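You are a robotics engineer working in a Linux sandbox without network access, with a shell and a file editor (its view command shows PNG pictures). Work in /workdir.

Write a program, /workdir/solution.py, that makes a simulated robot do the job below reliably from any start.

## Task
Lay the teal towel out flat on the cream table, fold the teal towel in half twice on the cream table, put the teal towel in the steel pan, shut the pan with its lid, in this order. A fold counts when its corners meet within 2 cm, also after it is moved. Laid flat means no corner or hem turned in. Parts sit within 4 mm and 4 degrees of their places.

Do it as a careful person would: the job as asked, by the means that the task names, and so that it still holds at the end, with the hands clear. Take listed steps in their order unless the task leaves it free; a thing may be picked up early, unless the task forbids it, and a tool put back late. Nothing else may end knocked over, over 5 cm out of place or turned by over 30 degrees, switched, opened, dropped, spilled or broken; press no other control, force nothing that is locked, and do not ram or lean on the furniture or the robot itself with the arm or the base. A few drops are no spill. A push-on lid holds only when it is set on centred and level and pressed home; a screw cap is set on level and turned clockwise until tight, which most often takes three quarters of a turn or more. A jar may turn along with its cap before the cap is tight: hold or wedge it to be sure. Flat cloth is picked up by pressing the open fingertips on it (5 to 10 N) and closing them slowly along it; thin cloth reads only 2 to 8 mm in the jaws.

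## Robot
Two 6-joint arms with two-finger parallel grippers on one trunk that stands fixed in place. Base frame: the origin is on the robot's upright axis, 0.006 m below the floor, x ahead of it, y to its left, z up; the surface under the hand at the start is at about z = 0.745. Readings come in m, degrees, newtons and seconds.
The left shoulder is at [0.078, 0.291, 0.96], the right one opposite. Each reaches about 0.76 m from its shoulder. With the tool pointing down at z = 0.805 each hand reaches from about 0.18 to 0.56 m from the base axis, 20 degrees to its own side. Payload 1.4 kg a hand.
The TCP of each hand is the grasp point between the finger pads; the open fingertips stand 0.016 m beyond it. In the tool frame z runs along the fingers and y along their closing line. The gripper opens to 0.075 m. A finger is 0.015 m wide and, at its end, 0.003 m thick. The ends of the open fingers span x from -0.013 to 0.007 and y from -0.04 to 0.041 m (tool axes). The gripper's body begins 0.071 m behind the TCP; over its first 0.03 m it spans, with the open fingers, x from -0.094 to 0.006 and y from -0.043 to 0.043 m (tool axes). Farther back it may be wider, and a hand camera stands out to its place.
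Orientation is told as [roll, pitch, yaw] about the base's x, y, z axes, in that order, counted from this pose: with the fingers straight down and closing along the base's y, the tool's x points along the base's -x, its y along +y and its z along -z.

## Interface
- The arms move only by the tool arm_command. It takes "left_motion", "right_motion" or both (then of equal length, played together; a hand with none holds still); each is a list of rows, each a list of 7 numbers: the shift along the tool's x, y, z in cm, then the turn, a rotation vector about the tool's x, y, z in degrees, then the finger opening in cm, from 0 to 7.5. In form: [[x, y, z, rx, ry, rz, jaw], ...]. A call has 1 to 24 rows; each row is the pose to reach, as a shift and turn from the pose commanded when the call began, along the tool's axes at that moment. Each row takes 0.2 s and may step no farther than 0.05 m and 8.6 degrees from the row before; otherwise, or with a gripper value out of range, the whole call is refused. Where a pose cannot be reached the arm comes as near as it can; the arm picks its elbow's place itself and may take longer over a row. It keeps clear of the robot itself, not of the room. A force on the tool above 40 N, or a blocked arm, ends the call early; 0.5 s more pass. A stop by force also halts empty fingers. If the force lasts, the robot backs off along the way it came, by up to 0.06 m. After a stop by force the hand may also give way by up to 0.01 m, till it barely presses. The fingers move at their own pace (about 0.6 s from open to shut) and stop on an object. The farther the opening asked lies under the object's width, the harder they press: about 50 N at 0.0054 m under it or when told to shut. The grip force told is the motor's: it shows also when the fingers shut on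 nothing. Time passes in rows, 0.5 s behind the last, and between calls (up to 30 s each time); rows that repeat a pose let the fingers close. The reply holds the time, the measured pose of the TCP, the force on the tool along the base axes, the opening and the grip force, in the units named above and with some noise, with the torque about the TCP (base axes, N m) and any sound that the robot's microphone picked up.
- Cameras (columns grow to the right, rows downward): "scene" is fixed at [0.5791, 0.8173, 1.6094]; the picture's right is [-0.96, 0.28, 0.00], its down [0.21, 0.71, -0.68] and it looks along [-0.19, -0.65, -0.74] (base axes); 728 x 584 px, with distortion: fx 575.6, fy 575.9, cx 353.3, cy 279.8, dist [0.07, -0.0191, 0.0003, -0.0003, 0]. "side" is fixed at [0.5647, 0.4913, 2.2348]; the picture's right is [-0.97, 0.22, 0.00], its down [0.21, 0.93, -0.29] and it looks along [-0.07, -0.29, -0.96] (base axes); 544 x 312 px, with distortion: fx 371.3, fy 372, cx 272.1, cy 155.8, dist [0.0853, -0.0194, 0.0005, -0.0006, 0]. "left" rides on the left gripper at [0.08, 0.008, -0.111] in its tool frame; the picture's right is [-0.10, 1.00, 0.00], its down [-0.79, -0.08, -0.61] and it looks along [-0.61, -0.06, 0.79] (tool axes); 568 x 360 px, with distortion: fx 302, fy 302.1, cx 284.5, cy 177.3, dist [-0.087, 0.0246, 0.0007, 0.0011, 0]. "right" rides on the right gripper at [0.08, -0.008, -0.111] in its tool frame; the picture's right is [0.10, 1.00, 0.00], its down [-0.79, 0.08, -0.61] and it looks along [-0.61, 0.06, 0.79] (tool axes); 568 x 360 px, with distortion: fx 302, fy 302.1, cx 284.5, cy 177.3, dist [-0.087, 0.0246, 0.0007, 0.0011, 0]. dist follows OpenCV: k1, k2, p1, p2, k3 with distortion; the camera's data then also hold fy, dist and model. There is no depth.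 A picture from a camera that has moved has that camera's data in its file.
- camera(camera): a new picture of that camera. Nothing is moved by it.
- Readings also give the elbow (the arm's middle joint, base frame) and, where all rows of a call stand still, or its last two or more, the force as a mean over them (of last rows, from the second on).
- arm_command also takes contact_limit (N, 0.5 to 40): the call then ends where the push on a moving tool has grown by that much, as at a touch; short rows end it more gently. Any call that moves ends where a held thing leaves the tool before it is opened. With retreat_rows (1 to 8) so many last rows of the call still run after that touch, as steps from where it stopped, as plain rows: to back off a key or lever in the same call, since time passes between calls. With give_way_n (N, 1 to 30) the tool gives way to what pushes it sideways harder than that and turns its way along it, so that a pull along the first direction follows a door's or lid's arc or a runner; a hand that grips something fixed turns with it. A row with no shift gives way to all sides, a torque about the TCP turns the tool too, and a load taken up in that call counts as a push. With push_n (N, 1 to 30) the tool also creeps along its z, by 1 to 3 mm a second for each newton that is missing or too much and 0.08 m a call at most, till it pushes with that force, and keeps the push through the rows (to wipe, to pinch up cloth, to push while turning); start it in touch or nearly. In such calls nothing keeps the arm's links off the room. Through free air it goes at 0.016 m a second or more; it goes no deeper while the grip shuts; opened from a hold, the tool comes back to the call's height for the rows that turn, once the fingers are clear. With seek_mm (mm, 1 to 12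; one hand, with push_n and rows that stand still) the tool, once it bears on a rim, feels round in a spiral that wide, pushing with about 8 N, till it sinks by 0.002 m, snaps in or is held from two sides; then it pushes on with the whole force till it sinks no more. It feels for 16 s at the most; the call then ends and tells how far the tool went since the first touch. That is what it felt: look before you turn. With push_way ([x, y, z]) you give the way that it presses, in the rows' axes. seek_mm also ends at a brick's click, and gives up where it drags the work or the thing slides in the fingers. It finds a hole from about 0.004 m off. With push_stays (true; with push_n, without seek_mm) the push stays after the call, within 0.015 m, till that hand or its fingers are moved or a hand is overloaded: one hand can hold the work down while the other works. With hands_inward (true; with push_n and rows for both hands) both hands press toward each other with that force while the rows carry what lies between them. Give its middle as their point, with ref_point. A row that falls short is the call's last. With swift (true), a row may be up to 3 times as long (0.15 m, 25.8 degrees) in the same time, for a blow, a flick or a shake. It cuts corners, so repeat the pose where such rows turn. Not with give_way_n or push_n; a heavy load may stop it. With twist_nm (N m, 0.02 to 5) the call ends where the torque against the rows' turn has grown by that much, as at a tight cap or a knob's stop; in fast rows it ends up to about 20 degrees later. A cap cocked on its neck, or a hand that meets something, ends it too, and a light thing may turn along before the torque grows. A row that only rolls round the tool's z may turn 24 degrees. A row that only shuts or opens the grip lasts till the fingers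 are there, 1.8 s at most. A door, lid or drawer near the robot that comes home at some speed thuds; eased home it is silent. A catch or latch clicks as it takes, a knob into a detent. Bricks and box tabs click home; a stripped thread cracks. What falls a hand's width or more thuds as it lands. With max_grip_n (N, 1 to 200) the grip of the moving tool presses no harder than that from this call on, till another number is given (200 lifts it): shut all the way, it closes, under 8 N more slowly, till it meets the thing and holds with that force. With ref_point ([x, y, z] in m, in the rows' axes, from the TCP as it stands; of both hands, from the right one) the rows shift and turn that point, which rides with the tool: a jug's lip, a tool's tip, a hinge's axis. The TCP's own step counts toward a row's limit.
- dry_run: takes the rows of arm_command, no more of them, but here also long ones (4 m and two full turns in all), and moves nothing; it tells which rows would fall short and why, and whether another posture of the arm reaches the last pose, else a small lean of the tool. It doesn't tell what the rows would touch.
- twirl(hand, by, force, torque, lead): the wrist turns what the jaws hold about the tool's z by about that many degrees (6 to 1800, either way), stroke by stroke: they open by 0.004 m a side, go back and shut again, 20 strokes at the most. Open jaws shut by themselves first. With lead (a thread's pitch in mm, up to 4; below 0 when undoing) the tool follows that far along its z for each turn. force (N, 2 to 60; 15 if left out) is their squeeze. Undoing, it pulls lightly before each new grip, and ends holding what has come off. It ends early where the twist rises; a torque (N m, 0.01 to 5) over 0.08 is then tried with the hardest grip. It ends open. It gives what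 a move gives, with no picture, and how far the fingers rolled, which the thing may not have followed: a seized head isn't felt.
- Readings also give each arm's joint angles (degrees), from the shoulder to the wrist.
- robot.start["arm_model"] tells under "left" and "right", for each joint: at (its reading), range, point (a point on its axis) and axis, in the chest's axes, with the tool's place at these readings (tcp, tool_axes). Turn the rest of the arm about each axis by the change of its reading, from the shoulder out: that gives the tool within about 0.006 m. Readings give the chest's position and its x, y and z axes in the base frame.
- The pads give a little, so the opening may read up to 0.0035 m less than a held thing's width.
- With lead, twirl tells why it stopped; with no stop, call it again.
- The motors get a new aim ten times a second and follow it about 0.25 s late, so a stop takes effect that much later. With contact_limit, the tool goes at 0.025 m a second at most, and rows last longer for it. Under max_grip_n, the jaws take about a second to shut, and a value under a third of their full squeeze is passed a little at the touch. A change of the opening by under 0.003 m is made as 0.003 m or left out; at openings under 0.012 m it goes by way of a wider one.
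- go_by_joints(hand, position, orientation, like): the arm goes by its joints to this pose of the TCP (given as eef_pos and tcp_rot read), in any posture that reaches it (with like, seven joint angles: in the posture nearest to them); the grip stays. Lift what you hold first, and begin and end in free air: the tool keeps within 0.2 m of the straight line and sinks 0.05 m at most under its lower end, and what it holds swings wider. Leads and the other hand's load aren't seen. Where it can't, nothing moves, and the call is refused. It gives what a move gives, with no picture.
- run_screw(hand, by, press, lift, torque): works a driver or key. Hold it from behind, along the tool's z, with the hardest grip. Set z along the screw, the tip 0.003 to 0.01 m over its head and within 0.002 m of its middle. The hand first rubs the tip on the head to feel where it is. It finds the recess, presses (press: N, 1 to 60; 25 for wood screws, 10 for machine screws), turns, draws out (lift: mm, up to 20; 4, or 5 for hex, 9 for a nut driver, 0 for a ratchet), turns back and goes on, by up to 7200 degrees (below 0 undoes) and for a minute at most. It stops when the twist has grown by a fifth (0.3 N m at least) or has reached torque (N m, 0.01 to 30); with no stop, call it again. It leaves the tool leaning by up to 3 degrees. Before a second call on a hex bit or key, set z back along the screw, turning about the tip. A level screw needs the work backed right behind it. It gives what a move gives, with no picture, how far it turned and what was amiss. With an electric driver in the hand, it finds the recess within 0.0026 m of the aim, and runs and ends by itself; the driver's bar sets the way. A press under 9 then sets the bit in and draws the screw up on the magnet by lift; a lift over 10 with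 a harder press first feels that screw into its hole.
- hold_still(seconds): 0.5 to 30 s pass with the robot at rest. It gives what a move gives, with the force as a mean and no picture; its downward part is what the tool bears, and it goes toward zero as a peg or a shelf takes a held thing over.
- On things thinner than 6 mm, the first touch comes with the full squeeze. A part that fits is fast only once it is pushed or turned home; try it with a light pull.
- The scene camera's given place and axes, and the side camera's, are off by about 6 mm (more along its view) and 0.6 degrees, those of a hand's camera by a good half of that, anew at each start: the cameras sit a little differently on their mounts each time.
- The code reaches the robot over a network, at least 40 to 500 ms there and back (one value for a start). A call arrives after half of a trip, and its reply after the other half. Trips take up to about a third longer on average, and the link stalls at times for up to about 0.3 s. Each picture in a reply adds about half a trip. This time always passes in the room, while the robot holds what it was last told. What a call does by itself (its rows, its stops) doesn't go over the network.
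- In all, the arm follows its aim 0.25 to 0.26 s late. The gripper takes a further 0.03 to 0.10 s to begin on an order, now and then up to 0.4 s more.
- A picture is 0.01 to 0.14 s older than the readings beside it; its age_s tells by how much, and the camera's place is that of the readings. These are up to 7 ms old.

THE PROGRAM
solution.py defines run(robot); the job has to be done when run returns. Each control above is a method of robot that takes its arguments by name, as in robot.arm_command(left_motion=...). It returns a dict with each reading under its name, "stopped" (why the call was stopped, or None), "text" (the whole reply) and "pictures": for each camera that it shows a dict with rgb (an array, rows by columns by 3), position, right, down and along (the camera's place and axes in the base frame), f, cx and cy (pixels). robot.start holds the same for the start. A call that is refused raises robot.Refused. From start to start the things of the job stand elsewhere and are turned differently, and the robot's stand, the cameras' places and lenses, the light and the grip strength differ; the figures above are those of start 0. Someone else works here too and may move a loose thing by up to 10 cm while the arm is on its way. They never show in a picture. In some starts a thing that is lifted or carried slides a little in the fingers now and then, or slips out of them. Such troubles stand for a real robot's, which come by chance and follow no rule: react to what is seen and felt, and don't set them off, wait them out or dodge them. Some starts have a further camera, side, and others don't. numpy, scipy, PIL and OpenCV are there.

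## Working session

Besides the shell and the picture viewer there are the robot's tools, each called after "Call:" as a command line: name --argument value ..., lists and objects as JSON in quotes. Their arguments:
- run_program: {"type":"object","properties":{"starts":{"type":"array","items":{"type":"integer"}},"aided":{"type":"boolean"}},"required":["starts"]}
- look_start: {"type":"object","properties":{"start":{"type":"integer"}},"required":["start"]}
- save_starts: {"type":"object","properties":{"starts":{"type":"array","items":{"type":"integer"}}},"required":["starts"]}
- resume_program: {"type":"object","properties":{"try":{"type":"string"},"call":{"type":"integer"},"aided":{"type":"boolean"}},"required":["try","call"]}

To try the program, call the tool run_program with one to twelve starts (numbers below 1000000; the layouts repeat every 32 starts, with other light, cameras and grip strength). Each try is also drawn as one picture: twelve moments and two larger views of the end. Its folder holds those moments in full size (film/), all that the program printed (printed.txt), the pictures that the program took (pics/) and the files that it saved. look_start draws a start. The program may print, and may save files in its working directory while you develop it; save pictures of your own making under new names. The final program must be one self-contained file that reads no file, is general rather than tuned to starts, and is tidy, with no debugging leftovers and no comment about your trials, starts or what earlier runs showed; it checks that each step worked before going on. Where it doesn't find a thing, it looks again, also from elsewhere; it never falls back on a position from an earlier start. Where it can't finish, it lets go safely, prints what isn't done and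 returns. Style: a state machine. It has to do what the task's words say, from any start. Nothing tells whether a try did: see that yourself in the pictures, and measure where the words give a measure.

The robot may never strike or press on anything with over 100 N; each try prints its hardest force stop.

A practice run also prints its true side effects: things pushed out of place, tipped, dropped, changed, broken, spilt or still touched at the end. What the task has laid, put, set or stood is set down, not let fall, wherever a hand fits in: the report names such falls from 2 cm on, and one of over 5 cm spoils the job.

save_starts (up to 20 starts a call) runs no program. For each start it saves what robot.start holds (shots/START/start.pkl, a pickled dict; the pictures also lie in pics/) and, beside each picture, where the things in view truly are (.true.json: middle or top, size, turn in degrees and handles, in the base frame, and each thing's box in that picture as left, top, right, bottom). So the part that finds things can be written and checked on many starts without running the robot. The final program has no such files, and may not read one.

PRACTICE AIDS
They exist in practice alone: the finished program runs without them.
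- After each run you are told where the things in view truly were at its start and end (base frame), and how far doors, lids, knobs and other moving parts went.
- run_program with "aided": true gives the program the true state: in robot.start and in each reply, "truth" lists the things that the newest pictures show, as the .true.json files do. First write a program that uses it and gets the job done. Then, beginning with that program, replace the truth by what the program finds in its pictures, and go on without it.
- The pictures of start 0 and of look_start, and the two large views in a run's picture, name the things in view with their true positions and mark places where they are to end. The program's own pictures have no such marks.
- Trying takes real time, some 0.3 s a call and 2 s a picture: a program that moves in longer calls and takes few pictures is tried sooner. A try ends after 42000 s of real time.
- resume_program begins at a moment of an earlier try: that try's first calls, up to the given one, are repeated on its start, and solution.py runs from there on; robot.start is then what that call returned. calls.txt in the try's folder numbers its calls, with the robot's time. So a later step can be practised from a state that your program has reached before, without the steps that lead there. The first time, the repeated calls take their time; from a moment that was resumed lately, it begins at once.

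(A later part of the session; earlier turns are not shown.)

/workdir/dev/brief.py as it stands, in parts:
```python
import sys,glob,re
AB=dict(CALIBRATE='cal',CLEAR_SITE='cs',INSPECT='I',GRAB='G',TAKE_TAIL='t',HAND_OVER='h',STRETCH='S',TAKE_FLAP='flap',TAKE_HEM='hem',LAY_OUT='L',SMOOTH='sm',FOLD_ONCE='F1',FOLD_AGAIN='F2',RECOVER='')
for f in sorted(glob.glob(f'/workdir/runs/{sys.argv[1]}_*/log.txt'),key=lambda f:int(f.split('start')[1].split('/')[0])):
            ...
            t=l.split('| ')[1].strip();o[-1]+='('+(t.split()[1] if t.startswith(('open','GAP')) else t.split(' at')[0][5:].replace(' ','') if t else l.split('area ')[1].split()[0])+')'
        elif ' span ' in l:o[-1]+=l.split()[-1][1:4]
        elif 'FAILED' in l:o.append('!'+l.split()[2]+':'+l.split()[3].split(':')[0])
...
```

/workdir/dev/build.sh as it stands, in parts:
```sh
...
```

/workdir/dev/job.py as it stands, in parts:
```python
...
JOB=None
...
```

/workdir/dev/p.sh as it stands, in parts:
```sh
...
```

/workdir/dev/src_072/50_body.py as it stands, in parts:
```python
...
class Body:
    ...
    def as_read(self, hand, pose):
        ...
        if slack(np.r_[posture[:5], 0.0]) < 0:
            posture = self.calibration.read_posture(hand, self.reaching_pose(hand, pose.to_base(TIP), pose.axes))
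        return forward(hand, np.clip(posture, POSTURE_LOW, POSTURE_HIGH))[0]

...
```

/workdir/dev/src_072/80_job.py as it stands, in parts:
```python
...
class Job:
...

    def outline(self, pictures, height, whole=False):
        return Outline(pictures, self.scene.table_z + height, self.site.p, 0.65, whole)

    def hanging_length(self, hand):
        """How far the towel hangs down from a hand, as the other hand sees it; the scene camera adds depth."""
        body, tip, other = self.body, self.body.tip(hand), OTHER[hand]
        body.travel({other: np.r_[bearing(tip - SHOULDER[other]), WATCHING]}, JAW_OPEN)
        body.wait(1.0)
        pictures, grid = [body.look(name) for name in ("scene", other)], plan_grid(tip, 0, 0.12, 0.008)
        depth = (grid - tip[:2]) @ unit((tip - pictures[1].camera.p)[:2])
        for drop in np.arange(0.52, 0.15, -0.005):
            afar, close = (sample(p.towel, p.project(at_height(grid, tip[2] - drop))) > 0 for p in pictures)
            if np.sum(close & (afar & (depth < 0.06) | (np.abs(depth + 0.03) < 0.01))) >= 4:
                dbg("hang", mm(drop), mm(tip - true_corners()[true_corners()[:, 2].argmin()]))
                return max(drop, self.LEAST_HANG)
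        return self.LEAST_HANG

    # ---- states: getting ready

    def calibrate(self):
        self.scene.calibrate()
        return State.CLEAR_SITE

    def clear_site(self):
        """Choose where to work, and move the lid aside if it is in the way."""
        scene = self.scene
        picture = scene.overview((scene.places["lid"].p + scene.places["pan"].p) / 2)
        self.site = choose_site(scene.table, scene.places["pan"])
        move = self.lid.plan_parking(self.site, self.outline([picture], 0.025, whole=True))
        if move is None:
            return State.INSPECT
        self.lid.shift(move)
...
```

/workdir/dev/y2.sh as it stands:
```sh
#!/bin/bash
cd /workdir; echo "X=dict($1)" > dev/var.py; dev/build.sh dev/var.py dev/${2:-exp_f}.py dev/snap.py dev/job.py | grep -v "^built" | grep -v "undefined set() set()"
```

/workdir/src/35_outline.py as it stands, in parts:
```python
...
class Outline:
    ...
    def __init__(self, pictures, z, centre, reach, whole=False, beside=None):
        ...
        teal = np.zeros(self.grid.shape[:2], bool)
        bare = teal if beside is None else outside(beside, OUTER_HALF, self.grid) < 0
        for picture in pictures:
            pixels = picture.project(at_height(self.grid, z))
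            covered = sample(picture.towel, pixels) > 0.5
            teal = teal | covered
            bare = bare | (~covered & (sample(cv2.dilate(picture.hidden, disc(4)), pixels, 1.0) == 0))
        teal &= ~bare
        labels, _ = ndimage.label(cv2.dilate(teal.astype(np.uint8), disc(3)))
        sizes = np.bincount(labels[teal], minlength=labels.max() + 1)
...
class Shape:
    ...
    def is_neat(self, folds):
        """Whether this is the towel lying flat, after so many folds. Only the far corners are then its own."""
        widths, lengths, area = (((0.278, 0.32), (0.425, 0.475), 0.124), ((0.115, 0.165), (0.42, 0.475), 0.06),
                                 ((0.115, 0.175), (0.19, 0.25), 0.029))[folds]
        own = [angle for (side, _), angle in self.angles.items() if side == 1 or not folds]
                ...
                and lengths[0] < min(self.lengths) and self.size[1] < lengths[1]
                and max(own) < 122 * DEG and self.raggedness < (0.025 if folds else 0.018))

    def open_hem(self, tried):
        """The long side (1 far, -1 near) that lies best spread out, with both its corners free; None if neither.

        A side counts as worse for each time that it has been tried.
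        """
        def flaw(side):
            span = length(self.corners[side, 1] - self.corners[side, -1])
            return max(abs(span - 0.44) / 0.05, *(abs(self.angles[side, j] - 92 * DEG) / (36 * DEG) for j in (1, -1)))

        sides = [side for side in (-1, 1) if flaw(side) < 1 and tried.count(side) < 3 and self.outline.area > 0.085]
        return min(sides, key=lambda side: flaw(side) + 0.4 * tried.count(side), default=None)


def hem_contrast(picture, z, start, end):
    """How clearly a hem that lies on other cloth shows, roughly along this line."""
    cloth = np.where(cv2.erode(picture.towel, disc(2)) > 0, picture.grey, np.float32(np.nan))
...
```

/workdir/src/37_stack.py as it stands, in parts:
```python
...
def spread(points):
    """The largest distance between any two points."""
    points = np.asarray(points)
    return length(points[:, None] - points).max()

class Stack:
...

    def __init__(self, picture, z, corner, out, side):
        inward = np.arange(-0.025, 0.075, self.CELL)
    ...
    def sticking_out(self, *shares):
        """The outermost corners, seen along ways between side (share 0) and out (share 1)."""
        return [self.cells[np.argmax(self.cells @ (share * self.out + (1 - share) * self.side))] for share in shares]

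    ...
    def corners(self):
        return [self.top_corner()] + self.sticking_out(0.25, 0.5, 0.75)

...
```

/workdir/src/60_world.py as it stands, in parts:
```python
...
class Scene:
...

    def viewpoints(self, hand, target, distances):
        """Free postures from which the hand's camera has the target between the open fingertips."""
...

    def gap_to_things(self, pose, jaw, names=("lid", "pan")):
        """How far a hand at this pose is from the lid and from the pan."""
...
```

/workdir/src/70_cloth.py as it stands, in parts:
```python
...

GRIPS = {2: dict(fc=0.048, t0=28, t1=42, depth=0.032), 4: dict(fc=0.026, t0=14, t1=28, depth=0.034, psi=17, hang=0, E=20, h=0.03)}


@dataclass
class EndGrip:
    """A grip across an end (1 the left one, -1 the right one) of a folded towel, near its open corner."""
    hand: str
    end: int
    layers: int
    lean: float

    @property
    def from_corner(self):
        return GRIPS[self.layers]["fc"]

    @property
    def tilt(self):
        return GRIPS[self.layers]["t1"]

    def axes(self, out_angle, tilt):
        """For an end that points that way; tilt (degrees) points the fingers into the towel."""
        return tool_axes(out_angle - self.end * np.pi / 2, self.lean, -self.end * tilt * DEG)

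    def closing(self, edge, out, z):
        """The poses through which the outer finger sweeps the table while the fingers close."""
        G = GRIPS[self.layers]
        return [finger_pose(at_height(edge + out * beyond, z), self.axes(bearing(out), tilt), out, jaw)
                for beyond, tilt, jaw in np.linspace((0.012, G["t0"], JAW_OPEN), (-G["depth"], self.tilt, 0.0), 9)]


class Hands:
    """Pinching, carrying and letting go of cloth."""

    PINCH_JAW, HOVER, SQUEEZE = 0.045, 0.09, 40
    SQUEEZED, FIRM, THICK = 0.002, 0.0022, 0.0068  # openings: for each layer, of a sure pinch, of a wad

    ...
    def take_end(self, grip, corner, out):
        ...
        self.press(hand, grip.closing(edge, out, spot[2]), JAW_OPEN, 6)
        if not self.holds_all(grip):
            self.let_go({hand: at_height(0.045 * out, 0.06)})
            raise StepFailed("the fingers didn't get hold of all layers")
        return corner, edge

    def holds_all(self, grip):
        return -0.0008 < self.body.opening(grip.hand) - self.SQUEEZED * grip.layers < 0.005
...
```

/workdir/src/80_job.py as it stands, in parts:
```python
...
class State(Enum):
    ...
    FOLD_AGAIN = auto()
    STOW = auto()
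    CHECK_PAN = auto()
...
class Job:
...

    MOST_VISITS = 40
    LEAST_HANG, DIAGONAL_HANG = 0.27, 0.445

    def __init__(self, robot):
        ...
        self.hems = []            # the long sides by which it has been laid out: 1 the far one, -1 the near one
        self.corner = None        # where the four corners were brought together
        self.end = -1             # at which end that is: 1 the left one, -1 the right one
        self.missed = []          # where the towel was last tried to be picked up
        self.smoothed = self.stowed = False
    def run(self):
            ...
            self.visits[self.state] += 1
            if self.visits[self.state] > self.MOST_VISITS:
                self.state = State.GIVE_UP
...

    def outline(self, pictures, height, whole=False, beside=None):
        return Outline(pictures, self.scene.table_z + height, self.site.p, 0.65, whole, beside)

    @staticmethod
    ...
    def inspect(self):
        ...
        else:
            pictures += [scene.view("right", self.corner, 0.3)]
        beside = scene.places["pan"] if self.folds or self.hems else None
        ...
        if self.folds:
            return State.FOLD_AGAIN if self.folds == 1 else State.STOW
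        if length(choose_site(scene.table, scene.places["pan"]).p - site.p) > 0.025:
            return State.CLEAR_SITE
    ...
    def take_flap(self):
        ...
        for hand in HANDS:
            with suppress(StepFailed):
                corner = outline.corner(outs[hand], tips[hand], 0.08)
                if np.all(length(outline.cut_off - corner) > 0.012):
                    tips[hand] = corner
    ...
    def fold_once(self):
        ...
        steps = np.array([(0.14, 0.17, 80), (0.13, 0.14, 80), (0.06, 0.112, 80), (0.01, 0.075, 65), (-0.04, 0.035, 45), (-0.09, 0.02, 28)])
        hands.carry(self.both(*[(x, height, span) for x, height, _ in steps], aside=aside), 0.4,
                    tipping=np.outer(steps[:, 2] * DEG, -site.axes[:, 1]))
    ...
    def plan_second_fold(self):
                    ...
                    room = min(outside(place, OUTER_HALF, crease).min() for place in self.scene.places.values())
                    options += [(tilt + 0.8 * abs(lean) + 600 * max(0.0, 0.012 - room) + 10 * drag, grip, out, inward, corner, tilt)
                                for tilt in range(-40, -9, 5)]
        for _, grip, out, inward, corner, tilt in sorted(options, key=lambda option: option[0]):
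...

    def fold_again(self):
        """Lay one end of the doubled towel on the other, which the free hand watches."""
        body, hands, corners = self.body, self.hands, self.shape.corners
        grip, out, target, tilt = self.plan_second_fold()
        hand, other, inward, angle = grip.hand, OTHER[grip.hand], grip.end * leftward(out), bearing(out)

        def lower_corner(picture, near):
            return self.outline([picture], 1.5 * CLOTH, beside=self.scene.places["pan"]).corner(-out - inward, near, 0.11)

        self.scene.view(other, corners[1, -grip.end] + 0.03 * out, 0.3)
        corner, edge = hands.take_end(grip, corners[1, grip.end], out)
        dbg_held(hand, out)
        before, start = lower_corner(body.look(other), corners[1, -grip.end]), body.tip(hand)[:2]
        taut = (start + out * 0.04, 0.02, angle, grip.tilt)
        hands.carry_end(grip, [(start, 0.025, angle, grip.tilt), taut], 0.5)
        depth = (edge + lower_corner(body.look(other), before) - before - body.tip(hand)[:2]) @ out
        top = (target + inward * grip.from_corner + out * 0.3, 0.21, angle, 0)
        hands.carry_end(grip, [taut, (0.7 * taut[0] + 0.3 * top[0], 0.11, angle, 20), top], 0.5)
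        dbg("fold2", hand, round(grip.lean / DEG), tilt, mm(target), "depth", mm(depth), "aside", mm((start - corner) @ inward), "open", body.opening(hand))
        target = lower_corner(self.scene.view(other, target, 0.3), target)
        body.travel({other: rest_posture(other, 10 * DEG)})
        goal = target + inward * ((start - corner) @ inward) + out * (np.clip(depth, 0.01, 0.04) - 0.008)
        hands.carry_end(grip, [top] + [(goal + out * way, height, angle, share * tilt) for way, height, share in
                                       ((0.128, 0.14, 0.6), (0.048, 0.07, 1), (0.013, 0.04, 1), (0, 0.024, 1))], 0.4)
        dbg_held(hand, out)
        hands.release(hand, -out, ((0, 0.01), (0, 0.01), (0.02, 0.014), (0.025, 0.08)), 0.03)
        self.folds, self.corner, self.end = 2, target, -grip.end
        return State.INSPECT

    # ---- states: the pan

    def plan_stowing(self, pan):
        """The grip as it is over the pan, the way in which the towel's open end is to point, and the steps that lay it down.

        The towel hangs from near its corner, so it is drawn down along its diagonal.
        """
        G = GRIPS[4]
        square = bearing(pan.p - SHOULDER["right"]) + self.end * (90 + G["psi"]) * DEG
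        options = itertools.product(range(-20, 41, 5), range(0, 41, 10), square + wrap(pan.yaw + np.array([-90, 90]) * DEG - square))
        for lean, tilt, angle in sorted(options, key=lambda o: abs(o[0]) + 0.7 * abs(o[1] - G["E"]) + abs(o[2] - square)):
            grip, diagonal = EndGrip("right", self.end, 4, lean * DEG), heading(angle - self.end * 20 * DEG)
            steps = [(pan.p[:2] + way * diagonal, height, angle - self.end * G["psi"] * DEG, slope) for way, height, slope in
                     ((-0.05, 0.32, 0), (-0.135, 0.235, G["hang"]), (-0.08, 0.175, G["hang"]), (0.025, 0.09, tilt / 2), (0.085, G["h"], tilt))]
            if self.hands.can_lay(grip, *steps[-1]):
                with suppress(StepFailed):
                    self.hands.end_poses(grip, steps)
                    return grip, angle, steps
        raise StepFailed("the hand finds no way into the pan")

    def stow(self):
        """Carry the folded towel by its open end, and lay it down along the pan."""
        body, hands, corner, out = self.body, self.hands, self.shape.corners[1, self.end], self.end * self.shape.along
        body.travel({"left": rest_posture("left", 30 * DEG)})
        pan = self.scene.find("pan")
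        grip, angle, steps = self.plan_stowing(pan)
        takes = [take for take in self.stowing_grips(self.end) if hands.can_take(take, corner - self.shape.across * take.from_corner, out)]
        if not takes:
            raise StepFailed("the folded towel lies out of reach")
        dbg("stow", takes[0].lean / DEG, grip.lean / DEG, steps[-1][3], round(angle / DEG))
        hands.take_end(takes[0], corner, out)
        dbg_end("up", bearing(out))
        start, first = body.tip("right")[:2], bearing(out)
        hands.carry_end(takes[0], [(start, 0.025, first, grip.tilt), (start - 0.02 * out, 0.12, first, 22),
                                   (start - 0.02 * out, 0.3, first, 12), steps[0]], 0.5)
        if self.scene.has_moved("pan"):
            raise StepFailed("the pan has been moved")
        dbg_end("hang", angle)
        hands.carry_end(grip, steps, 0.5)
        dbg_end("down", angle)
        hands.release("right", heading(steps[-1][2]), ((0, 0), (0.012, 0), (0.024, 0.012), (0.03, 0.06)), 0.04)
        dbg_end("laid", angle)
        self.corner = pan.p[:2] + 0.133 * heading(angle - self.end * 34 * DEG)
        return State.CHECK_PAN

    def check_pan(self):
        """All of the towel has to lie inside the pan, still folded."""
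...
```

```bash
cd /workdir; cp -r src dev/src_076; cat > dev/e1.py <<'E'
exec(open('/workdir/dev/ed.py').read())
s=open(F(70)).read();i=s.index('GRIPS = {');j=s.index('class Hands:')
open(F(70),'w').write(s[:i]+'''@dataclass
class EndGrip:
    """A grip across an end (1 the left one, -1 the right one) of a folded towel, near its open corner."""
    hand: str
    end: int
    layers: int
    lean: float

    TILT = 28

    @property
    def from_corner(self):
        return 0.048 if self.layers == 2 else 0.024

    def is_full(self, opening):
        """Whether the fingers hold all layers, and none of them doubled."""
        return 0.0032 < opening < 0.0055 if self.layers == 2 else 0.0083 < opening < 0.017

    def axes(self, out_angle, tilt):
        """For an end that points that way; tilt (degrees) points the fingers into the towel."""
        return tool_axes(out_angle - self.end * np.pi / 2, self.lean, -self.end * tilt * DEG)

    def closing(self, edge, out, z):
        """The poses through which the outer finger sweeps the table while the fingers close."""
        first_tilt = self.TILT if self.layers == 2 else 12
        return [finger_pose(at_height(edge + out * beyond, z), self.axes(bearing(out), tilt), out, jaw)
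                for beyond, tilt, jaw in np.linspace((0.012, first_tilt, JAW_OPEN), (-0.032, self.TILT, 0.0), 9)]


'''+s[j:])
sub(70,'''    SQUEEZED, FIRM, THICK = 0.002, 0.0022, 0.0068  # openings: for each layer, of a sure pinch, of a wad''','''    FIRM, THICK = 0.0022, 0.0068  # openings: of a sure pinch, of a wad''')
sub(70,'''        if not self.holds_all(grip):
            self.let_go({hand: at_height(0.045 * out, 0.06)})
''','''        dbg("took", grip.layers, body.opening(hand))
        if not grip.is_full(body.opening(hand)):
            self.drop_end(hand, out)
''')
put(70,'def holds_all','''
    def drop_end(self, hand, out):
        self.let_go({hand: at_height(0.045 * out, 0.06)})
''')
sub(50,'''            posture = self.calibration.read_posture(hand, self.reaching_pose(hand, pose.to_base(TIP), pose.axes))
''','''            with suppress(StepFailed):
                posture = self.calibration.read_posture(hand, self.reaching_pose(hand, pose.to_base(TIP), pose.axes))
''')
# outline
sub(35,'''        bare = teal if beside is None else outside(beside, OUTER_HALF, self.grid) < 0
        for picture in pictures:
            pixels = picture.project(at_height(self.grid, z))
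            covered = sample(picture.towel, pixels) > 0.5
            teal = teal | covered
            bare = bare | (~covered & (sample(cv2.dilate(picture.hidden, disc(4)), pixels, 1.0) == 0))
        teal &= ~bare
''','''        bare = surely_bare = teal if beside is None else outside(beside, OUTER_HALF, self.grid) < 0
        for picture in pictures:
            pixels = picture.project(at_height(self.grid, z))
            covered = sample(picture.towel, pixels) > 0.5
            free = ~covered & (sample(cv2.dilate(picture.hidden, disc(4)), pixels, 1.0) == 0)
            teal, bare = teal | covered, bare | free
            surely_bare = surely_bare | free & (sample(picture.tealness, pixels) < 0.2)
        teal &= ~surely_bare
        bare &= ~teal
''')
put(35,'def open_hem','''
    def open_hem(self, tried):
        """The long side (1 far, -1 near) that lies best spread out, with both its corners free; None if neither.

        A side counts as worse for each time that it has been tried.
        """
        blunt = (58 if self.outline.area > 0.12 else 36) * DEG

        def flaw(side):
            span = length(self.corners[side, 1] - self.corners[side, -1])
            return max(abs(span - 0.44) / 0.05, *(abs(self.angles[side, j] - 92 * DEG) / blunt for j in (1, -1)))

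        sides = [side for side in (-1, 1) if flaw(side) < 1 and tried.count(side) < 2 and self.outline.area > 0.085]
        return min(sides, key=lambda side: flaw(side) + 0.6 * tried.count(side), default=None)
''')
# stack
put(37,'def __init__','''
    def __init__(self, picture, z, near, out, side, radius=0.05):
        inward = np.arange(-0.025, 0.075, self.CELL)
        self.out, self.side = out, side
        self.corner = Outline([picture], z, near, radius + 0.07).corner(out + side, near, radius)
        self.grid = self.corner - inward[:, None, None] * side - inward[None, :, None] * out
        pixels = picture.project(at_height(self.grid, z))
        self.cloth, self.grey = sample(picture.towel, pixels) > 0.5, sample(picture.grey, pixels)
        self.cells = self.grid[ndimage.binary_erosion(self.cloth)]
        if len(self.cells) < 1000:
            raise StepFailed("the towel isn't where it was expected")
''')
sub(37,'''        return [self.cells[np.argmax(self.cells @ (share * self.out + (1 - share) * self.side))] for share in shares]''',
'''        return self.cells[[np.argmax(self.cells @ (share * self.out + (1 - share) * self.side)) for share in shares]]''')
sub(37,'[self.top_corner()] + self.sticking_out(0.25, 0.5, 0.75)','np.vstack([self.top_corner(), self.sticking_out(0.25, 0.5, 0.75)])')
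sub(37,'''    points = np.asarray(points)
''','')
# scene
put(60,'def viewpoints','''
    def sighting(self, hand, target, axes, distance):
        """The pose from which the hand's camera has the target between the open fingertips."""
        lens = self.body.calibration.mount(hand).p
        return Pose(target - axes @ (lens + distance * unit(np.array([0.008, 0, FINGERTIP]) - lens)), axes)

    def viewpoints(self, hand, target, distances):
        """Postures in free air from which a hand sees the target."""
        slants = np.array([-24, -12, 0, 12, 24]) * DEG
        poses = (self.sighting(hand, target, turn([aside, -ahead, 0]) @ tool_axes(yaw * DEG), distance)
                 for yaw, ahead, aside, distance in itertools.product(range(-140, 141, 20), slants, slants, distances))
        return [posture_for(hand, pose) for pose in poses
                if pose.p[2] > self.table_z + 0.13 and pose.p[0] < 0.62 and self.body.reaches(hand, pose, 7 * DEG)]
''')
sub(60,'''    def gap_to_things(''','''    def low_view(self, hand, target, out):
        """A picture of an edge of the towel from the side out, as flat as there is room for; None if there is none."""
        body, target = self.body, at_height(target, self.table_z)
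        for lean, distance in itertools.product((28, 22, 16, 10), (0.225, 0.26)):
            pose = self.sighting(hand, target, tool_axes(bearing(-out), lean * DEG), distance)
            way = [pose.shifted(UP * 0.08), pose]
            if self.gap_to_things(pose, JAW_OPEN) > 0.015 and all(body.reaches(hand, p) and body.has_room(hand, p) for p in way):
                for step in way:
                    body.go_to(hand, step, JAW_OPEN)
                picture = body.look(hand)
                body.go_to(hand, way[0])
                return self.without_walls(picture)
        return None

    def close_view(self, hand, target):
        return self.without_walls(self.view(hand, target, 0.29))

    def without_walls(self, picture):
        """Mask the walls of the pan, which mirror the towel."""
        before = picture.hidden.copy()
        for wall in SOLIDS["pan"]:
            picture.hide_hull(self.places["pan"].to_base(box_corners(wall + [[-0.003], [0.003]])))
        picture.towel[picture.hidden > before] = 0
        return picture

    def gap_to_things(''')
# job
sub(80,'''    STOW = auto()''','''    CHECK_FOLD = auto()
    STOW = auto()''')
sub(80,'''    MOST_VISITS = 40
''','''    MOST_VISITS, MOST_SECONDS = 120, 7000
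    MOST_OFFSET, MOST_SPREAD = 0.0145, 0.018  # between corners, after the first and after the second fold
''')
sub(80,'''> self.MOST_VISITS:''','''> self.MOST_VISITS or self.body.readings["t"] > self.MOST_SECONDS + 1000 * self.stowed:''')
sub(80,'''        self.corner = None        # where the four corners were brought together
        self.end = -1             # at which end that is: 1 the left one, -1 the right one
''','''        self.end = -1             # at which end the four corners were brought together: 1 the left one, -1 the right one
        self.laid = None          # the place of the twice folded towel; its x axis points to the side with the hems
''')
sub(80,'scene.view("right", self.corner, 0.3)]','scene.view("right", self.laid.p, 0.4)]')
sub(80,'else State.STOW\n','else State.CHECK_FOLD\n')
sub(80,'''    def outline(self, pictures, height, whole=False, beside=None):
        return Outline(pictures, self.scene.table_z + height, self.site.p, 0.65, whole, beside)
''','''    def outline(self, pictures, height, whole=False):
        return Outline(pictures, self.scene.table_z + height, self.site.p, 0.65, whole)

    def pair_middle(self, hand, corner, out, side, radius=0.05):
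        """The outer of two corners that the first fold has brought together, and how far inward of it their middle is."""
        scene = self.scene
        above = Stack(scene.close_view(hand, corner), scene.table_z + 0.008, corner, out, side, radius)
        offset, picture = np.ptp(above.corners() @ side), scene.low_view(hand, above.corner, out)
        low = picture and np.ptp(Stack(picture, scene.table_z + 0.003, above.corner, out, side).sticking_out(0.15, 0.8) @ side)
        dbg_pair(above.corner, out, side, offset, low)
        offset = max(offset, low or 0.0)
        if offset > self.MOST_OFFSET:
            self.folds = 0
            raise StepFailed("the corners of the first fold don't meet")
        return above.corner, offset / 2

    def corners_meet(self, shape):
        """Whether all layers of the twice folded towel end together, at its open corner and beside its last crease."""
        def spread_at(end):
            corner = shape.corners[1, end]
            picture = self.scene.close_view(self.scene.nearer_hand(corner), corner)
            value = spread(Stack(picture, self.scene.table_z + 0.018, corner, end * shape.along, shape.across).corners())
            dbg_stack(value, shape, end)
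            return value

        return spread_at(self.end) < self.MOST_SPREAD and spread_at(-self.end) < 0.024

    def begin_anew(self):
        self.folds, self.hems = 0, []
        return State.INSPECT
''')
sub(80,'''        hands.carry(self.both(*[(x, height, span) for x, height, _ in steps], aside=aside), 0.4,''','''        nearer = np.clip(site.p[0] - 0.415, 0, 0.05)
        hands.carry(self.both(*[(x - nearer, height, span) for x, height, _ in steps], aside=aside), 0.4,''')
sub(80,'''                    options += [(tilt + 0.8 * abs(lean) + 600 * max(0.0, 0.012 - room) + 10 * drag, grip, out, inward, corner, tilt)
                                for tilt in range(-40, -9, 5)]''','''                    cost = 1.5 * abs(lean) + 600 * max(0.0, 0.012 - room) + 10 * drag
                    options += [(cost + (tilt + 40) ** 2 / 35, grip, out, inward, corner, tilt) for tilt in range(-40, -9, 5)]''')
put(80,'def fold_again','''
    def fold_again(self):
        """Lay one end of the doubled towel on the other, which the free hand watches."""
        body, scene, hands, corners = self.body, self.scene, self.hands, self.shape.corners
        grip, out, target, tilt = self.plan_second_fold()
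        hand, other, inward, angle = grip.hand, OTHER[grip.hand], grip.end * leftward(out), bearing(out)

        def lower_corner(near):
            return self.outline([scene.without_walls(body.look(other))], 1.5 * CLOTH).corner(-out - inward, near, 0.11)

        corner, upper_middle = self.pair_middle(hand, corners[1, grip.end], out, -inward)
        scene.view(other, corners[1, -grip.end] + 0.03 * out, 0.3)
        corner, edge = hands.take_end(grip, corner, out)
        dbg_held(hand, out)
        # How far the other end follows a short pull tells how deep the fingers hold the towel.
        before, start = lower_corner(corners[1, -grip.end]), body.tip(hand)[:2]
        taut = (start + out * 0.04, 0.02, angle, grip.TILT)
        hands.carry_end(grip, [(start, 0.025, angle, grip.TILT), taut], 0.5)
        depth = (edge + lower_corner(before) - before - body.tip(hand)[:2]) @ out
        dbg("fold2", hand, round(grip.lean / DEG), tilt, mm(target), "depth", mm(depth), "aside", mm((start - corner) @ inward), "open", body.opening(hand))
        if not 0.01 < depth < 0.0215:
            hands.drop_end(hand, out)
            raise StepFailed("the fingers hold too much or too little of the end")
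        top = (target + inward * grip.from_corner + out * 0.3, 0.21, angle, 0)
        hands.carry_end(grip, [taut, (0.7 * taut[0] + 0.3 * top[0], 0.11, angle, 20), top], 0.5)
        target, lower_middle = self.pair_middle(other, target, -out, -inward, 0.11)
        body.travel({other: rest_posture(other, 10 * DEG)})
        goal = target + inward * ((start - corner) @ inward + lower_middle - upper_middle + 0.005) + out * (depth - 0.013)
        hands.carry_end(grip, [top] + [(goal + out * way, height, angle, share * tilt) for way, height, share in
                                       ((0.128, 0.14, 0.6), (0.048, 0.07, 1), (0.013, 0.04, 1), (0, 0.024, 1))], 0.4)
        dbg_held(hand, out)
        hands.release(hand, -out, ((0, 0.01), (0, 0.01), (0.02, 0.014), (0.025, 0.08)), 0.03)
        self.folds, self.end = 2, -grip.end
        self.laid = level_pose(target + TOWEL_HALF / 2 @ [inward, out], scene.table_z, bearing(-inward))
        return State.INSPECT

    def check_fold(self):
        return State.STOW if self.corners_meet(self.shape) else self.begin_anew()
''')
put(80,'def plan_stowing','''
    def plan_stowing(self, pan):
        """The grip as it is over the pan, the towel's place in the pan, and the steps that lay it there.

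        The towel hangs from near its corner, so it is drawn down along its diagonal.
        """
        easiest = bearing(pan.p - SHOULDER["right"]) + self.end * 17 * DEG
        options = itertools.product(range(-20, 41, 5), range(0, 41, 10), easiest + wrap(pan.yaw + np.array([0, np.pi]) - easiest))
        for lean, tilt, yaw in sorted(options, key=lambda o: abs(o[0]) + 0.7 * abs(o[1] - 30) + abs(o[2] - easiest)):
            grip, place = EndGrip("right", self.end, 4, lean * DEG), level_pose(pan.p, pan.p[2], yaw)
            last = 0.052 - 0.0006 * (30 - tilt)
            steps = [(place.to_base([x, self.end * y, 0])[:2], height, yaw + self.end * 73 * DEG, slope) for x, y, height, slope in
                     ((0, -0.05, 0.32, 0), (-0.026, -0.127, 0.235, -25), (-0.007, -0.085, 0.175, -25),
                      (0.029, 0, 0.09, tilt / 2), (0.05, last, 0.03, tilt))]
            if self.hands.can_lay(grip, *steps[-1]):
                with suppress(StepFailed):
                    self.hands.end_poses(grip, steps)
                    return grip, place, steps
        raise StepFailed("the hand finds no way into the pan")
''')
put(80,'def stow(','''
    def stow(self):
        """Carry the folded towel by its open end, and lay it down along the pan."""
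        body, hands, corner, out = self.body, self.hands, self.shape.corners[1, self.end], self.end * self.shape.along
        body.travel({"left": rest_posture("left", 30 * DEG)})
        grip, place, steps = self.plan_stowing(self.scene.find("pan"))
        takes = [take for take in self.stowing_grips(self.end) if hands.can_take(take, corner - self.shape.across * take.from_corner, out)]
        if not takes:
            raise StepFailed("the folded towel lies out of reach")
        dbg("stow", takes[0].lean / DEG, grip.lean / DEG, steps[-1][3], round(place.yaw / DEG))
        hands.take_end(takes[0], corner, out)
        dbg_end("up", bearing(out))
        start, first = body.tip("right")[:2], bearing(out)
        lifted = (start - 0.02 * out, 0.3, first, 12)
        hands.carry_end(takes[0], [(start, 0.025, first, grip.TILT), (lifted[0], 0.12, first, 22), lifted, steps[0]], 0.5)
        if self.scene.has_moved("pan"):
            grip, place, steps = self.plan_stowing(self.scene.places["pan"])
        hands.carry_end(grip, steps, 0.5)
        hands.release("right", heading(steps[-1][2]), ((0, 0), (0.012, 0), (0.024, 0.012), (0.03, 0.06)), 0.04)
        dbg_end("laid", place.yaw + self.end * np.pi / 2)
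        self.laid = place
        return State.CHECK_PAN
''')
put(80,'def check_pan','''
    def check_pan(self):
        """All of the towel has to lie inside the pan, still folded."""
        scene = self.scene
        pan = scene.find("pan")
        pictures = [scene.without_walls(scene.view("right", pan.p + self.laid.axes[:, 0] * x, 0.42)) for x in (-0.05, 0.06)]
        shape = Shape(self.outline(pictures, 2 * CLOTH), self.laid.yaw)
        dbg_shape(shape)
        dbg("inpan", mm(self.laid.from_base(at_height(shape.centre, 0))[:2] * [1, self.end]), round(wrap(shape.yaw - self.laid.yaw) / DEG) * self.end, len(shape.outline.cut_off))
        self.stowed = outside(pan, OUTER_HALF, shape.outline.cells).max() < 0 and 0.024 < shape.outline.area < 0.038 and self.corners_meet(shape)
        return State.FETCH_LID if self.stowed else self.begin_anew()
''')
add('dev/job.py','''

def dbg_pair(corner,out,side,a,low):
    t=''
    if 'towel' in TRUTH:
        c=true_corners();c=c[np.argsort(length(c[:,:2]-corner))[:2]];c=c[np.argsort(c[:,2])][:,:2]-corner;t=mm(np.c_[c@side,c@out])
    dbg('pair',mm(a),low if low is None else mm(low),t)
def dbg_stack(v,shape,end):
    t=''
    if 'towel' in TRUTH and end==JOB.end:
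        c=true_corners();c=c[np.argsort(c[:,2])][:,:2];d=c-c[:2].mean(0);t=f"true {mm(spread(c))} {mm(np.c_[d@shape.across,end*d@shape.along])}"
    dbg('stack',mm(v),t)
''')
sub('dev/brief.py',"        elif ' span ' in l","""        elif ' stack ' in l:x=l.split();o[-1]+='<'+x[2]+('/'+x[4] if len(x)>4 else '')+'>'
        elif ' pair ' in l:x=l.split();o[-1]+=f'<{x[2]},{x[3][:2]}>'
        elif ' fold2 ' in l:o[-1]+='d'+l.split('depth ')[1].split()[0]
        elif ' took ' in l:o[-1]+='o%.1f'%(1000*float(l.split()[-1]))
        elif ' span ' in l""")
sub('dev/brief.py',"RECOVER=''","RECOVER='',CHECK_FOLD='cf',CHECK_PAN='cp'")
E
python3 dev/e1.py; echo "MAX_T=2500;STOP_AT=('grab',)" > dev/var.py; dev/snap.sh 066_24 169; dev/build.sh dev/var.py dev/snap.py dev/job.py; grep -n "tweak\|self.end" dev/snap.py | cut -c1-100
```

```text
built
undefined set() set() unused set()
```

Call:
resume_program --try "066_start24" --call 169 --aided true

```text
start 24: the program ran to its end; ended at 451 s after 72 calls; force stops 0; side effects: none; picture: runs/077_start24/film.png
truly, at the start (base frame, m): teal towel middle [0.437, -0.075, 0.753], its own corners [[0.529, -0.014, 0.739], [0.459, -0.146, 0.744], [0.478, -0.098, 0.775], [0.329, 0.025, 0.735]], 27% lying open; cream table top [0.542, -0.101, 0.732], turned -96.0 degrees; steel pan top [0.54, -0.413, 0.736], turned 85.0 degrees; steel pan middle [0.54, -0.413, 0.762], turned 85.0 degrees; clear pan lid middle [0.543, 0.237, 0.752], turned 129.0 degrees
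truly, at the end (base frame, m): teal towel middle [0.398, 0.125, 0.743], its own corners [[0.464, 0.011, 0.745], [0.471, 0.024, 0.74], [0.47, 0.026, 0.735], [0.455, 0.023, 0.755]], 27% lying open; cream table top [0.542, -0.101, 0.732], turned -96.0 degrees; steel pan top [0.54, -0.413, 0.736], turned 85.0 degrees; steel pan middle [0.54, -0.413, 0.762], turned 85.0 degrees; clear pan lid middle [0.458, 0.407, 0.752], turned 84.0 degrees
```

```bash
cd /workdir; dev/p.sh lr | cut -c1-260
```

```text
1 t317 FOLD_ONCE 
30 t371 INSPECT 
     36 shape [389, -14] yaw 0 area 0.067 size [159, 452] w [145, 144] l [445, 439] ang [108, 111, 86, 103] rag 12 | gaps [0, -3, 5] [7, -2, 9] at [[459, -234, 8], [457, 
36 t386 FOLD_AGAIN 
     42 pair 2 6 [[-5, 0], [2, -2]]
     54 took 2 0.0041
     54 held2 o4.1 [[33, -9, 8], [41, 4, 16]]
     57 fold2 left 0 -20 [456, 51] depth 12 aside 47 open 0.0041
     64 pair 2 5 [[-1, 3], [-1, 5]]
     66 held2 o4.1 [[35, 0, 5], [43, 7, 7]]
68 t443 INSPECT 
     72 shape [397, 126] yaw -1 area 0.034 size [155, 233] w [139, 144] l [215, 217] ang [128, 124, 101, 113] rag 9 | GAP 16 [[5, 5, 3], [6, 3, 8], [-1, -10, 13], [-10, 2
72 stop at grab
```

```bash
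cd /workdir; cat dev/t54.py; python3 dev/t54.py 074 | cut -c1-220; python3 dev/show.py 4 400 077_24:36-72:lr
```

```text
exec(open('/workdir/dev/load.py').read())
# fold 2: where the lateral and lengthwise errors come from
for k in sys.argv[1:]:
 for run in runs(k):
    L=open(f'/workdir/runs/{run}/log.txt').read();R=None
    for m in re.finditer(r'^ *(\d+) fold2 (.*)depth (\d+) aside (\d+) open (\S+)',L,re.M):
        n,d,a,o=int(m[1]),int(m[3]),int(m[4]),float(m[5])
        if not .0031<o<.006 or d>20 or 'right' in m[2] or a<34: continue
        job,R=job_at(run,n,R);b=job.body;z=job.scene.table_z;n1=min([x for x in logs(run,'INSPECT') if x>n],default=0)
        if not n1: continue
        T=lambda i:next((np.array(x['own_corners']) for x in R.c[i][2].get('truth') or [] if 'towel' in x['name']),None)
        def tip(i): b.readings=R.c[i][2];return b.tip('left')
        nc=[i for i in range(n-2,n1) if R.c[i][0]=='camera'][-1];nd=[i for i in range(nc+1,n1+1) if R.c[i][2].get('left_opening',1)<.01][-1]
        F=T(n1+1);k4=np.argsort(F[:,2]);F=F[k4];C=T(nc)[k4];D=T(nd)[k4]
        if length(F[:,None,:2]-F[:,:2]).max()>.05: continue
        c=job.shape.corners;out=unit(c[1,1]-c[1,-1]);far=-leftward(out);A=np.c_[far,out]
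        tg=Outline([picture_at(R,b,nc)],z+.0075,job.site.p,.65).corner(far-out,C[:2,:2].mean(0),.1)
        g=lambda v:'%3d,%3d'%tuple(np.round(1000*np.asarray(v)[:2]@A))
        print(f"{run[1:3]}_{run[9:]:2} d{d:2d} a{a} L1{g(C[0,:2]-tg)} L2{g(C[1,:2]-tg)} mv{g((F-C)[:2].mean(0))} tip{g(tip(nd)[:2]-tg+far*a/1000-out*d/1000)} z{1000*(tip(nd)[2]-z):.0f} dn{g(D[2]-tip(nd))} {g(D[3]-tip(nd))} fin{g(F[2]-tip(nd))} {g(F[3]-tip(nd))} tg{g(F[2,:2]-tg)} {g(F[3,:2]-tg)}")
74_16 d10 a42 L1  2, -6 L2  0, -3 mv -1, -5 tip  1, -2 z23 dn 34, -9  37,  0 fin 40,-17  47, -4 tg -1, -9   7,  4
74_2  d 9 a37 L1  2, -1 L2  1,  0 mv -1, -5 tip  1, -1 z27 dn 37,-14  42,  1 fin 38,-15  42,  0 tg  1, -6   6,  8
74_2  d 9 a42 L1  3,  0 L2 -4,  1 mv  0, -3 tip  2, -3 z26 dn 37,-10  42,  2 fin 43,-16  48, -2 tg  3,-10   8,  4
74_24 d15 a41 L1 -6, -6 L2  2, -4 mv  0, -1 tip  3, -1 z26 dn 35,-11  37, -5 fin 38,-21  39,-10 tg  0, -7   1,  4
```

View /workdir/dev/t.png

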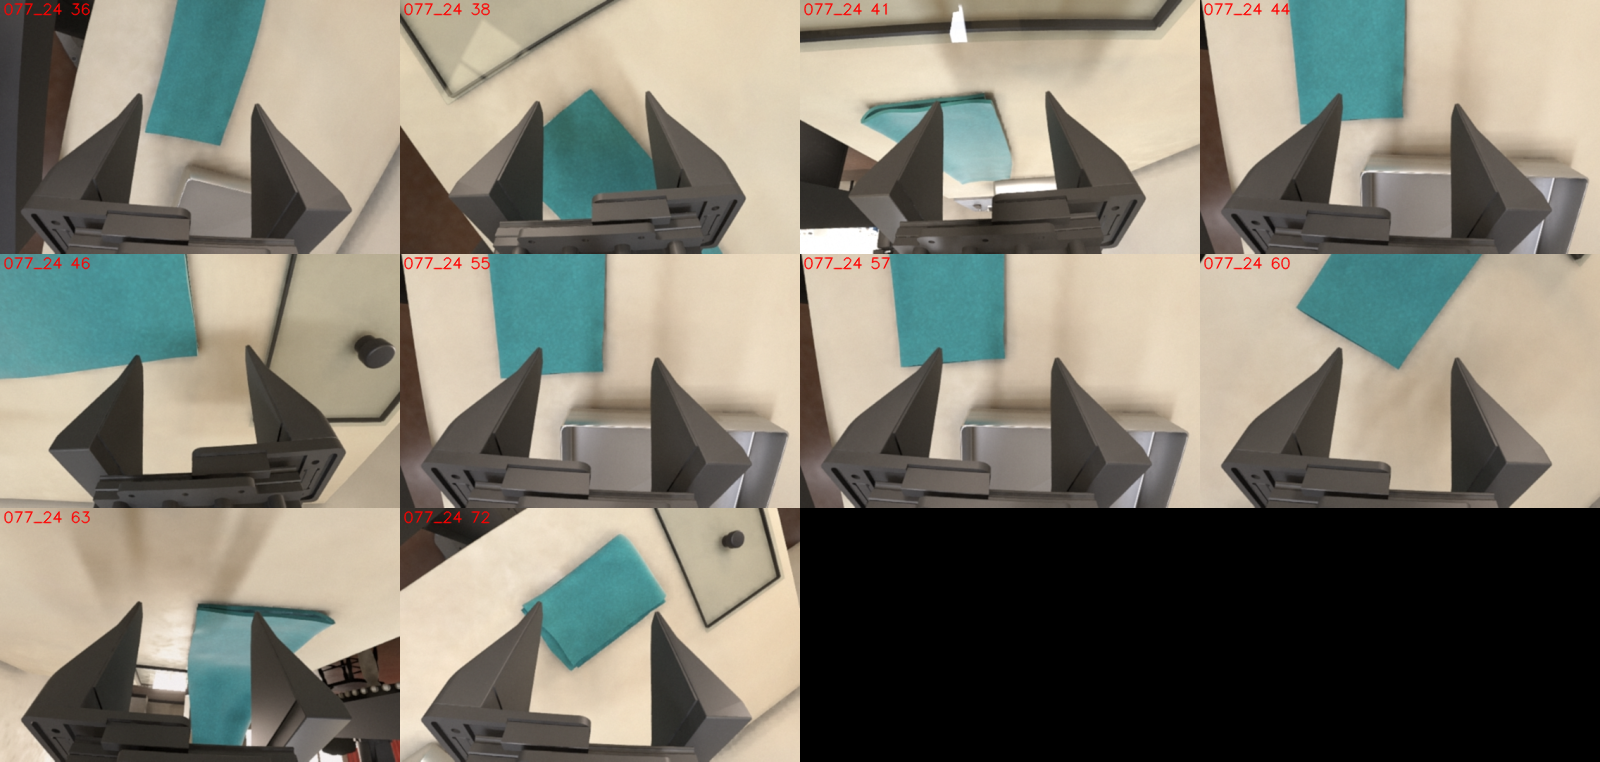

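```bash
cd /workdir; cat > dev/e1.py <<'E'
exec(open('/workdir/dev/ed.py').read())
sub(35,'''        widths, lengths, area = (((0.278, 0.32), (0.425, 0.475), 0.124), ((0.115, 0.165), (0.42, 0.475), 0.06),
                                 ((0.115, 0.175), (0.19, 0.25), 0.029))[folds]''','''        widths, lengths, area, bluntness, raggedness = (
            ((0.278, 0.32), (0.425, 0.475), 0.124, 122 * DEG, 0.018),
            ((0.115, 0.175), (0.42, 0.475), 0.06, 132 * DEG, 0.025),
            ((0.115, 0.18), (0.19, 0.25), 0.028, 145 * DEG, 0.025))[folds]''')
sub(35,'max(own) < 122 * DEG and self.raggedness < (0.025 if folds else 0.018))','max(own) < bluntness and self.raggedness < raggedness)')
sub(80,'lower_middle - upper_middle + 0.005','lower_middle - upper_middle + 0.002')
E
python3 dev/e1.py; dev/build.sh dev/var.py dev/snap.py dev/job.py
```

```text
built
undefined set() set() unused set()
```

Call:
resume_program --try "066_start24" --call 169 --aided true

```text
start 24: the program ran to its end; ended at 665 s after 184 calls; force stops 0; side effects: none; picture: runs/078_start24/film.png
truly, at the start (base frame, m): teal towel middle [0.437, -0.075, 0.753], its own corners [[0.529, -0.014, 0.739], [0.459, -0.146, 0.744], [0.478, -0.098, 0.775], [0.329, 0.025, 0.735]], 27% lying open; cream table top [0.542, -0.101, 0.732], turned -96.0 degrees; steel pan top [0.54, -0.413, 0.736], turned 85.0 degrees; steel pan middle [0.54, -0.413, 0.762], turned 85.0 degrees; clear pan lid middle [0.543, 0.237, 0.752], turned 129.0 degrees
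truly, at the end (base frame, m): teal towel middle [0.546, -0.405, 0.75], its own corners [[0.436, -0.472, 0.749], [0.434, -0.468, 0.744], [0.436, -0.463, 0.739], [0.444, -0.474, 0.761]], 25% lying open; cream table top [0.542, -0.101, 0.732], turned -96.0 degrees; steel pan top [0.538, -0.417, 0.736], turned 87.0 degrees; steel pan middle [0.538, -0.417, 0.762], turned 87.0 degrees; clear pan lid middle [0.543, -0.417, 0.808], turned 87.0 degrees
```

```bash
cd /workdir; dev/p.sh lr | cut -c1-260
```

```text
     54 took 2 0.0041
     54 held2 o4.1 [[34, -8, 8], [42, 4, 14]]
     57 fold2 left 0 -20 [453, 49] depth 12 aside 42 open 0.0041
     64 pair 2 7 [[-2, 2], [1, 5]]
     66 held2 o3.8 [[34, -7, 7], [43, 9, 6]]
68 t443 INSPECT 
     72 shape [401, 129] yaw -2 area 0.033 size [153, 227] w [144, 149] l [215, 213] ang [115, 123, 95, 95] rag 9 | GAP 12 [[-1, 1, 3], [1, -2, 8], [4, -5, 14], [-2, 5, 2
72 t451 CHECK_FOLD 
     74 stack 7 true 12 [[-1, -1], [1, 1], [4, 4], [-2, -5]]
     76 stack 14 
76 t461 STOW 
     79 locate right True 0.89 moved 2 pan err [-3, 0, 0] 0.3
     79 stow 0.0 0.0 20 -95
     91 took 4 0.0125
     92 up o12.5 GAP 22 [[0, 10, 16], [1, 6, 23], [1, -12, 57], [-2, -5, 65]]
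     99 laid o39.7 GAP 14 [[-6, -2, 7], [-1, -3, 12], [2, -2, 17], [5, 7, 29]]
99 t508 CHECK_PAN 
     101 locate right True 0.85 moved 0 pan err [-3, 0, 0] 0.4
     105 shape [547, -395] yaw -93 area 0.033 size [155, 225] w [144, 138] l [205, 215] ang [118, 113, 110, 105] rag 8 | GAP 14 [[-1, 6, 7], [-3, 2, 12], [-2, -2, 17], [7
     105 inpan [-19, -9] -2 57
     107 stack 12 true 14 [[-2, -1], [2, 1], [6, 0], [9, -9]]
     109 stack 13 
109 t520 FETCH_LID 
     111 locate left True 0.93 moved 2 lid err [-1, 3, 0] -0.0
     113 locate left True 0.88 moved 1 lid err [-1, 2, 0] -0.7
124 t551 FETCH_LID 
     126 locate right True 0.98 moved 6 lid err [-3, 4, 0] -0.5
126 t554 SHUT_PAN 
     129 locate right True 0.87 moved 1 pan err [-4, 1, 0] 0.7
     131 locate right True 0.75 moved 7 pan err [1, -3, 0] -0.3
     133 locate right True 0.65 moved 4 lid err [1, 6, 0] -0.6
     147 in_hand lid err [-6, -8, 7] -2.0 tilt 2.1/0 share 0.70 z 67 guess lid err [5, -3, 0] -0.9
     155 rub 0.0021 [-1, -16, 46] 0 t2
     158 rub 0.0023 [1, -17, 46] -1 t2
     161 rub 0.0032 [0, -20, 46] -1 t2
     168 slid 0.0067 [-1, -3, 46] -1 t2
     171 pressed 0.0071 [0, -6, 46] -1 t2
174 t644 CHECK_LID 
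     182 knob 0.5185 [0.5414, -0.4178, 0.812]
     182 LID [5, 0, 46] 0.0 tilt 2 GAP 14 [[-2, 6, 7], [-4, 1, 12], [-2, -3, 17], [7, -5, 29]] at [438, -469]
```

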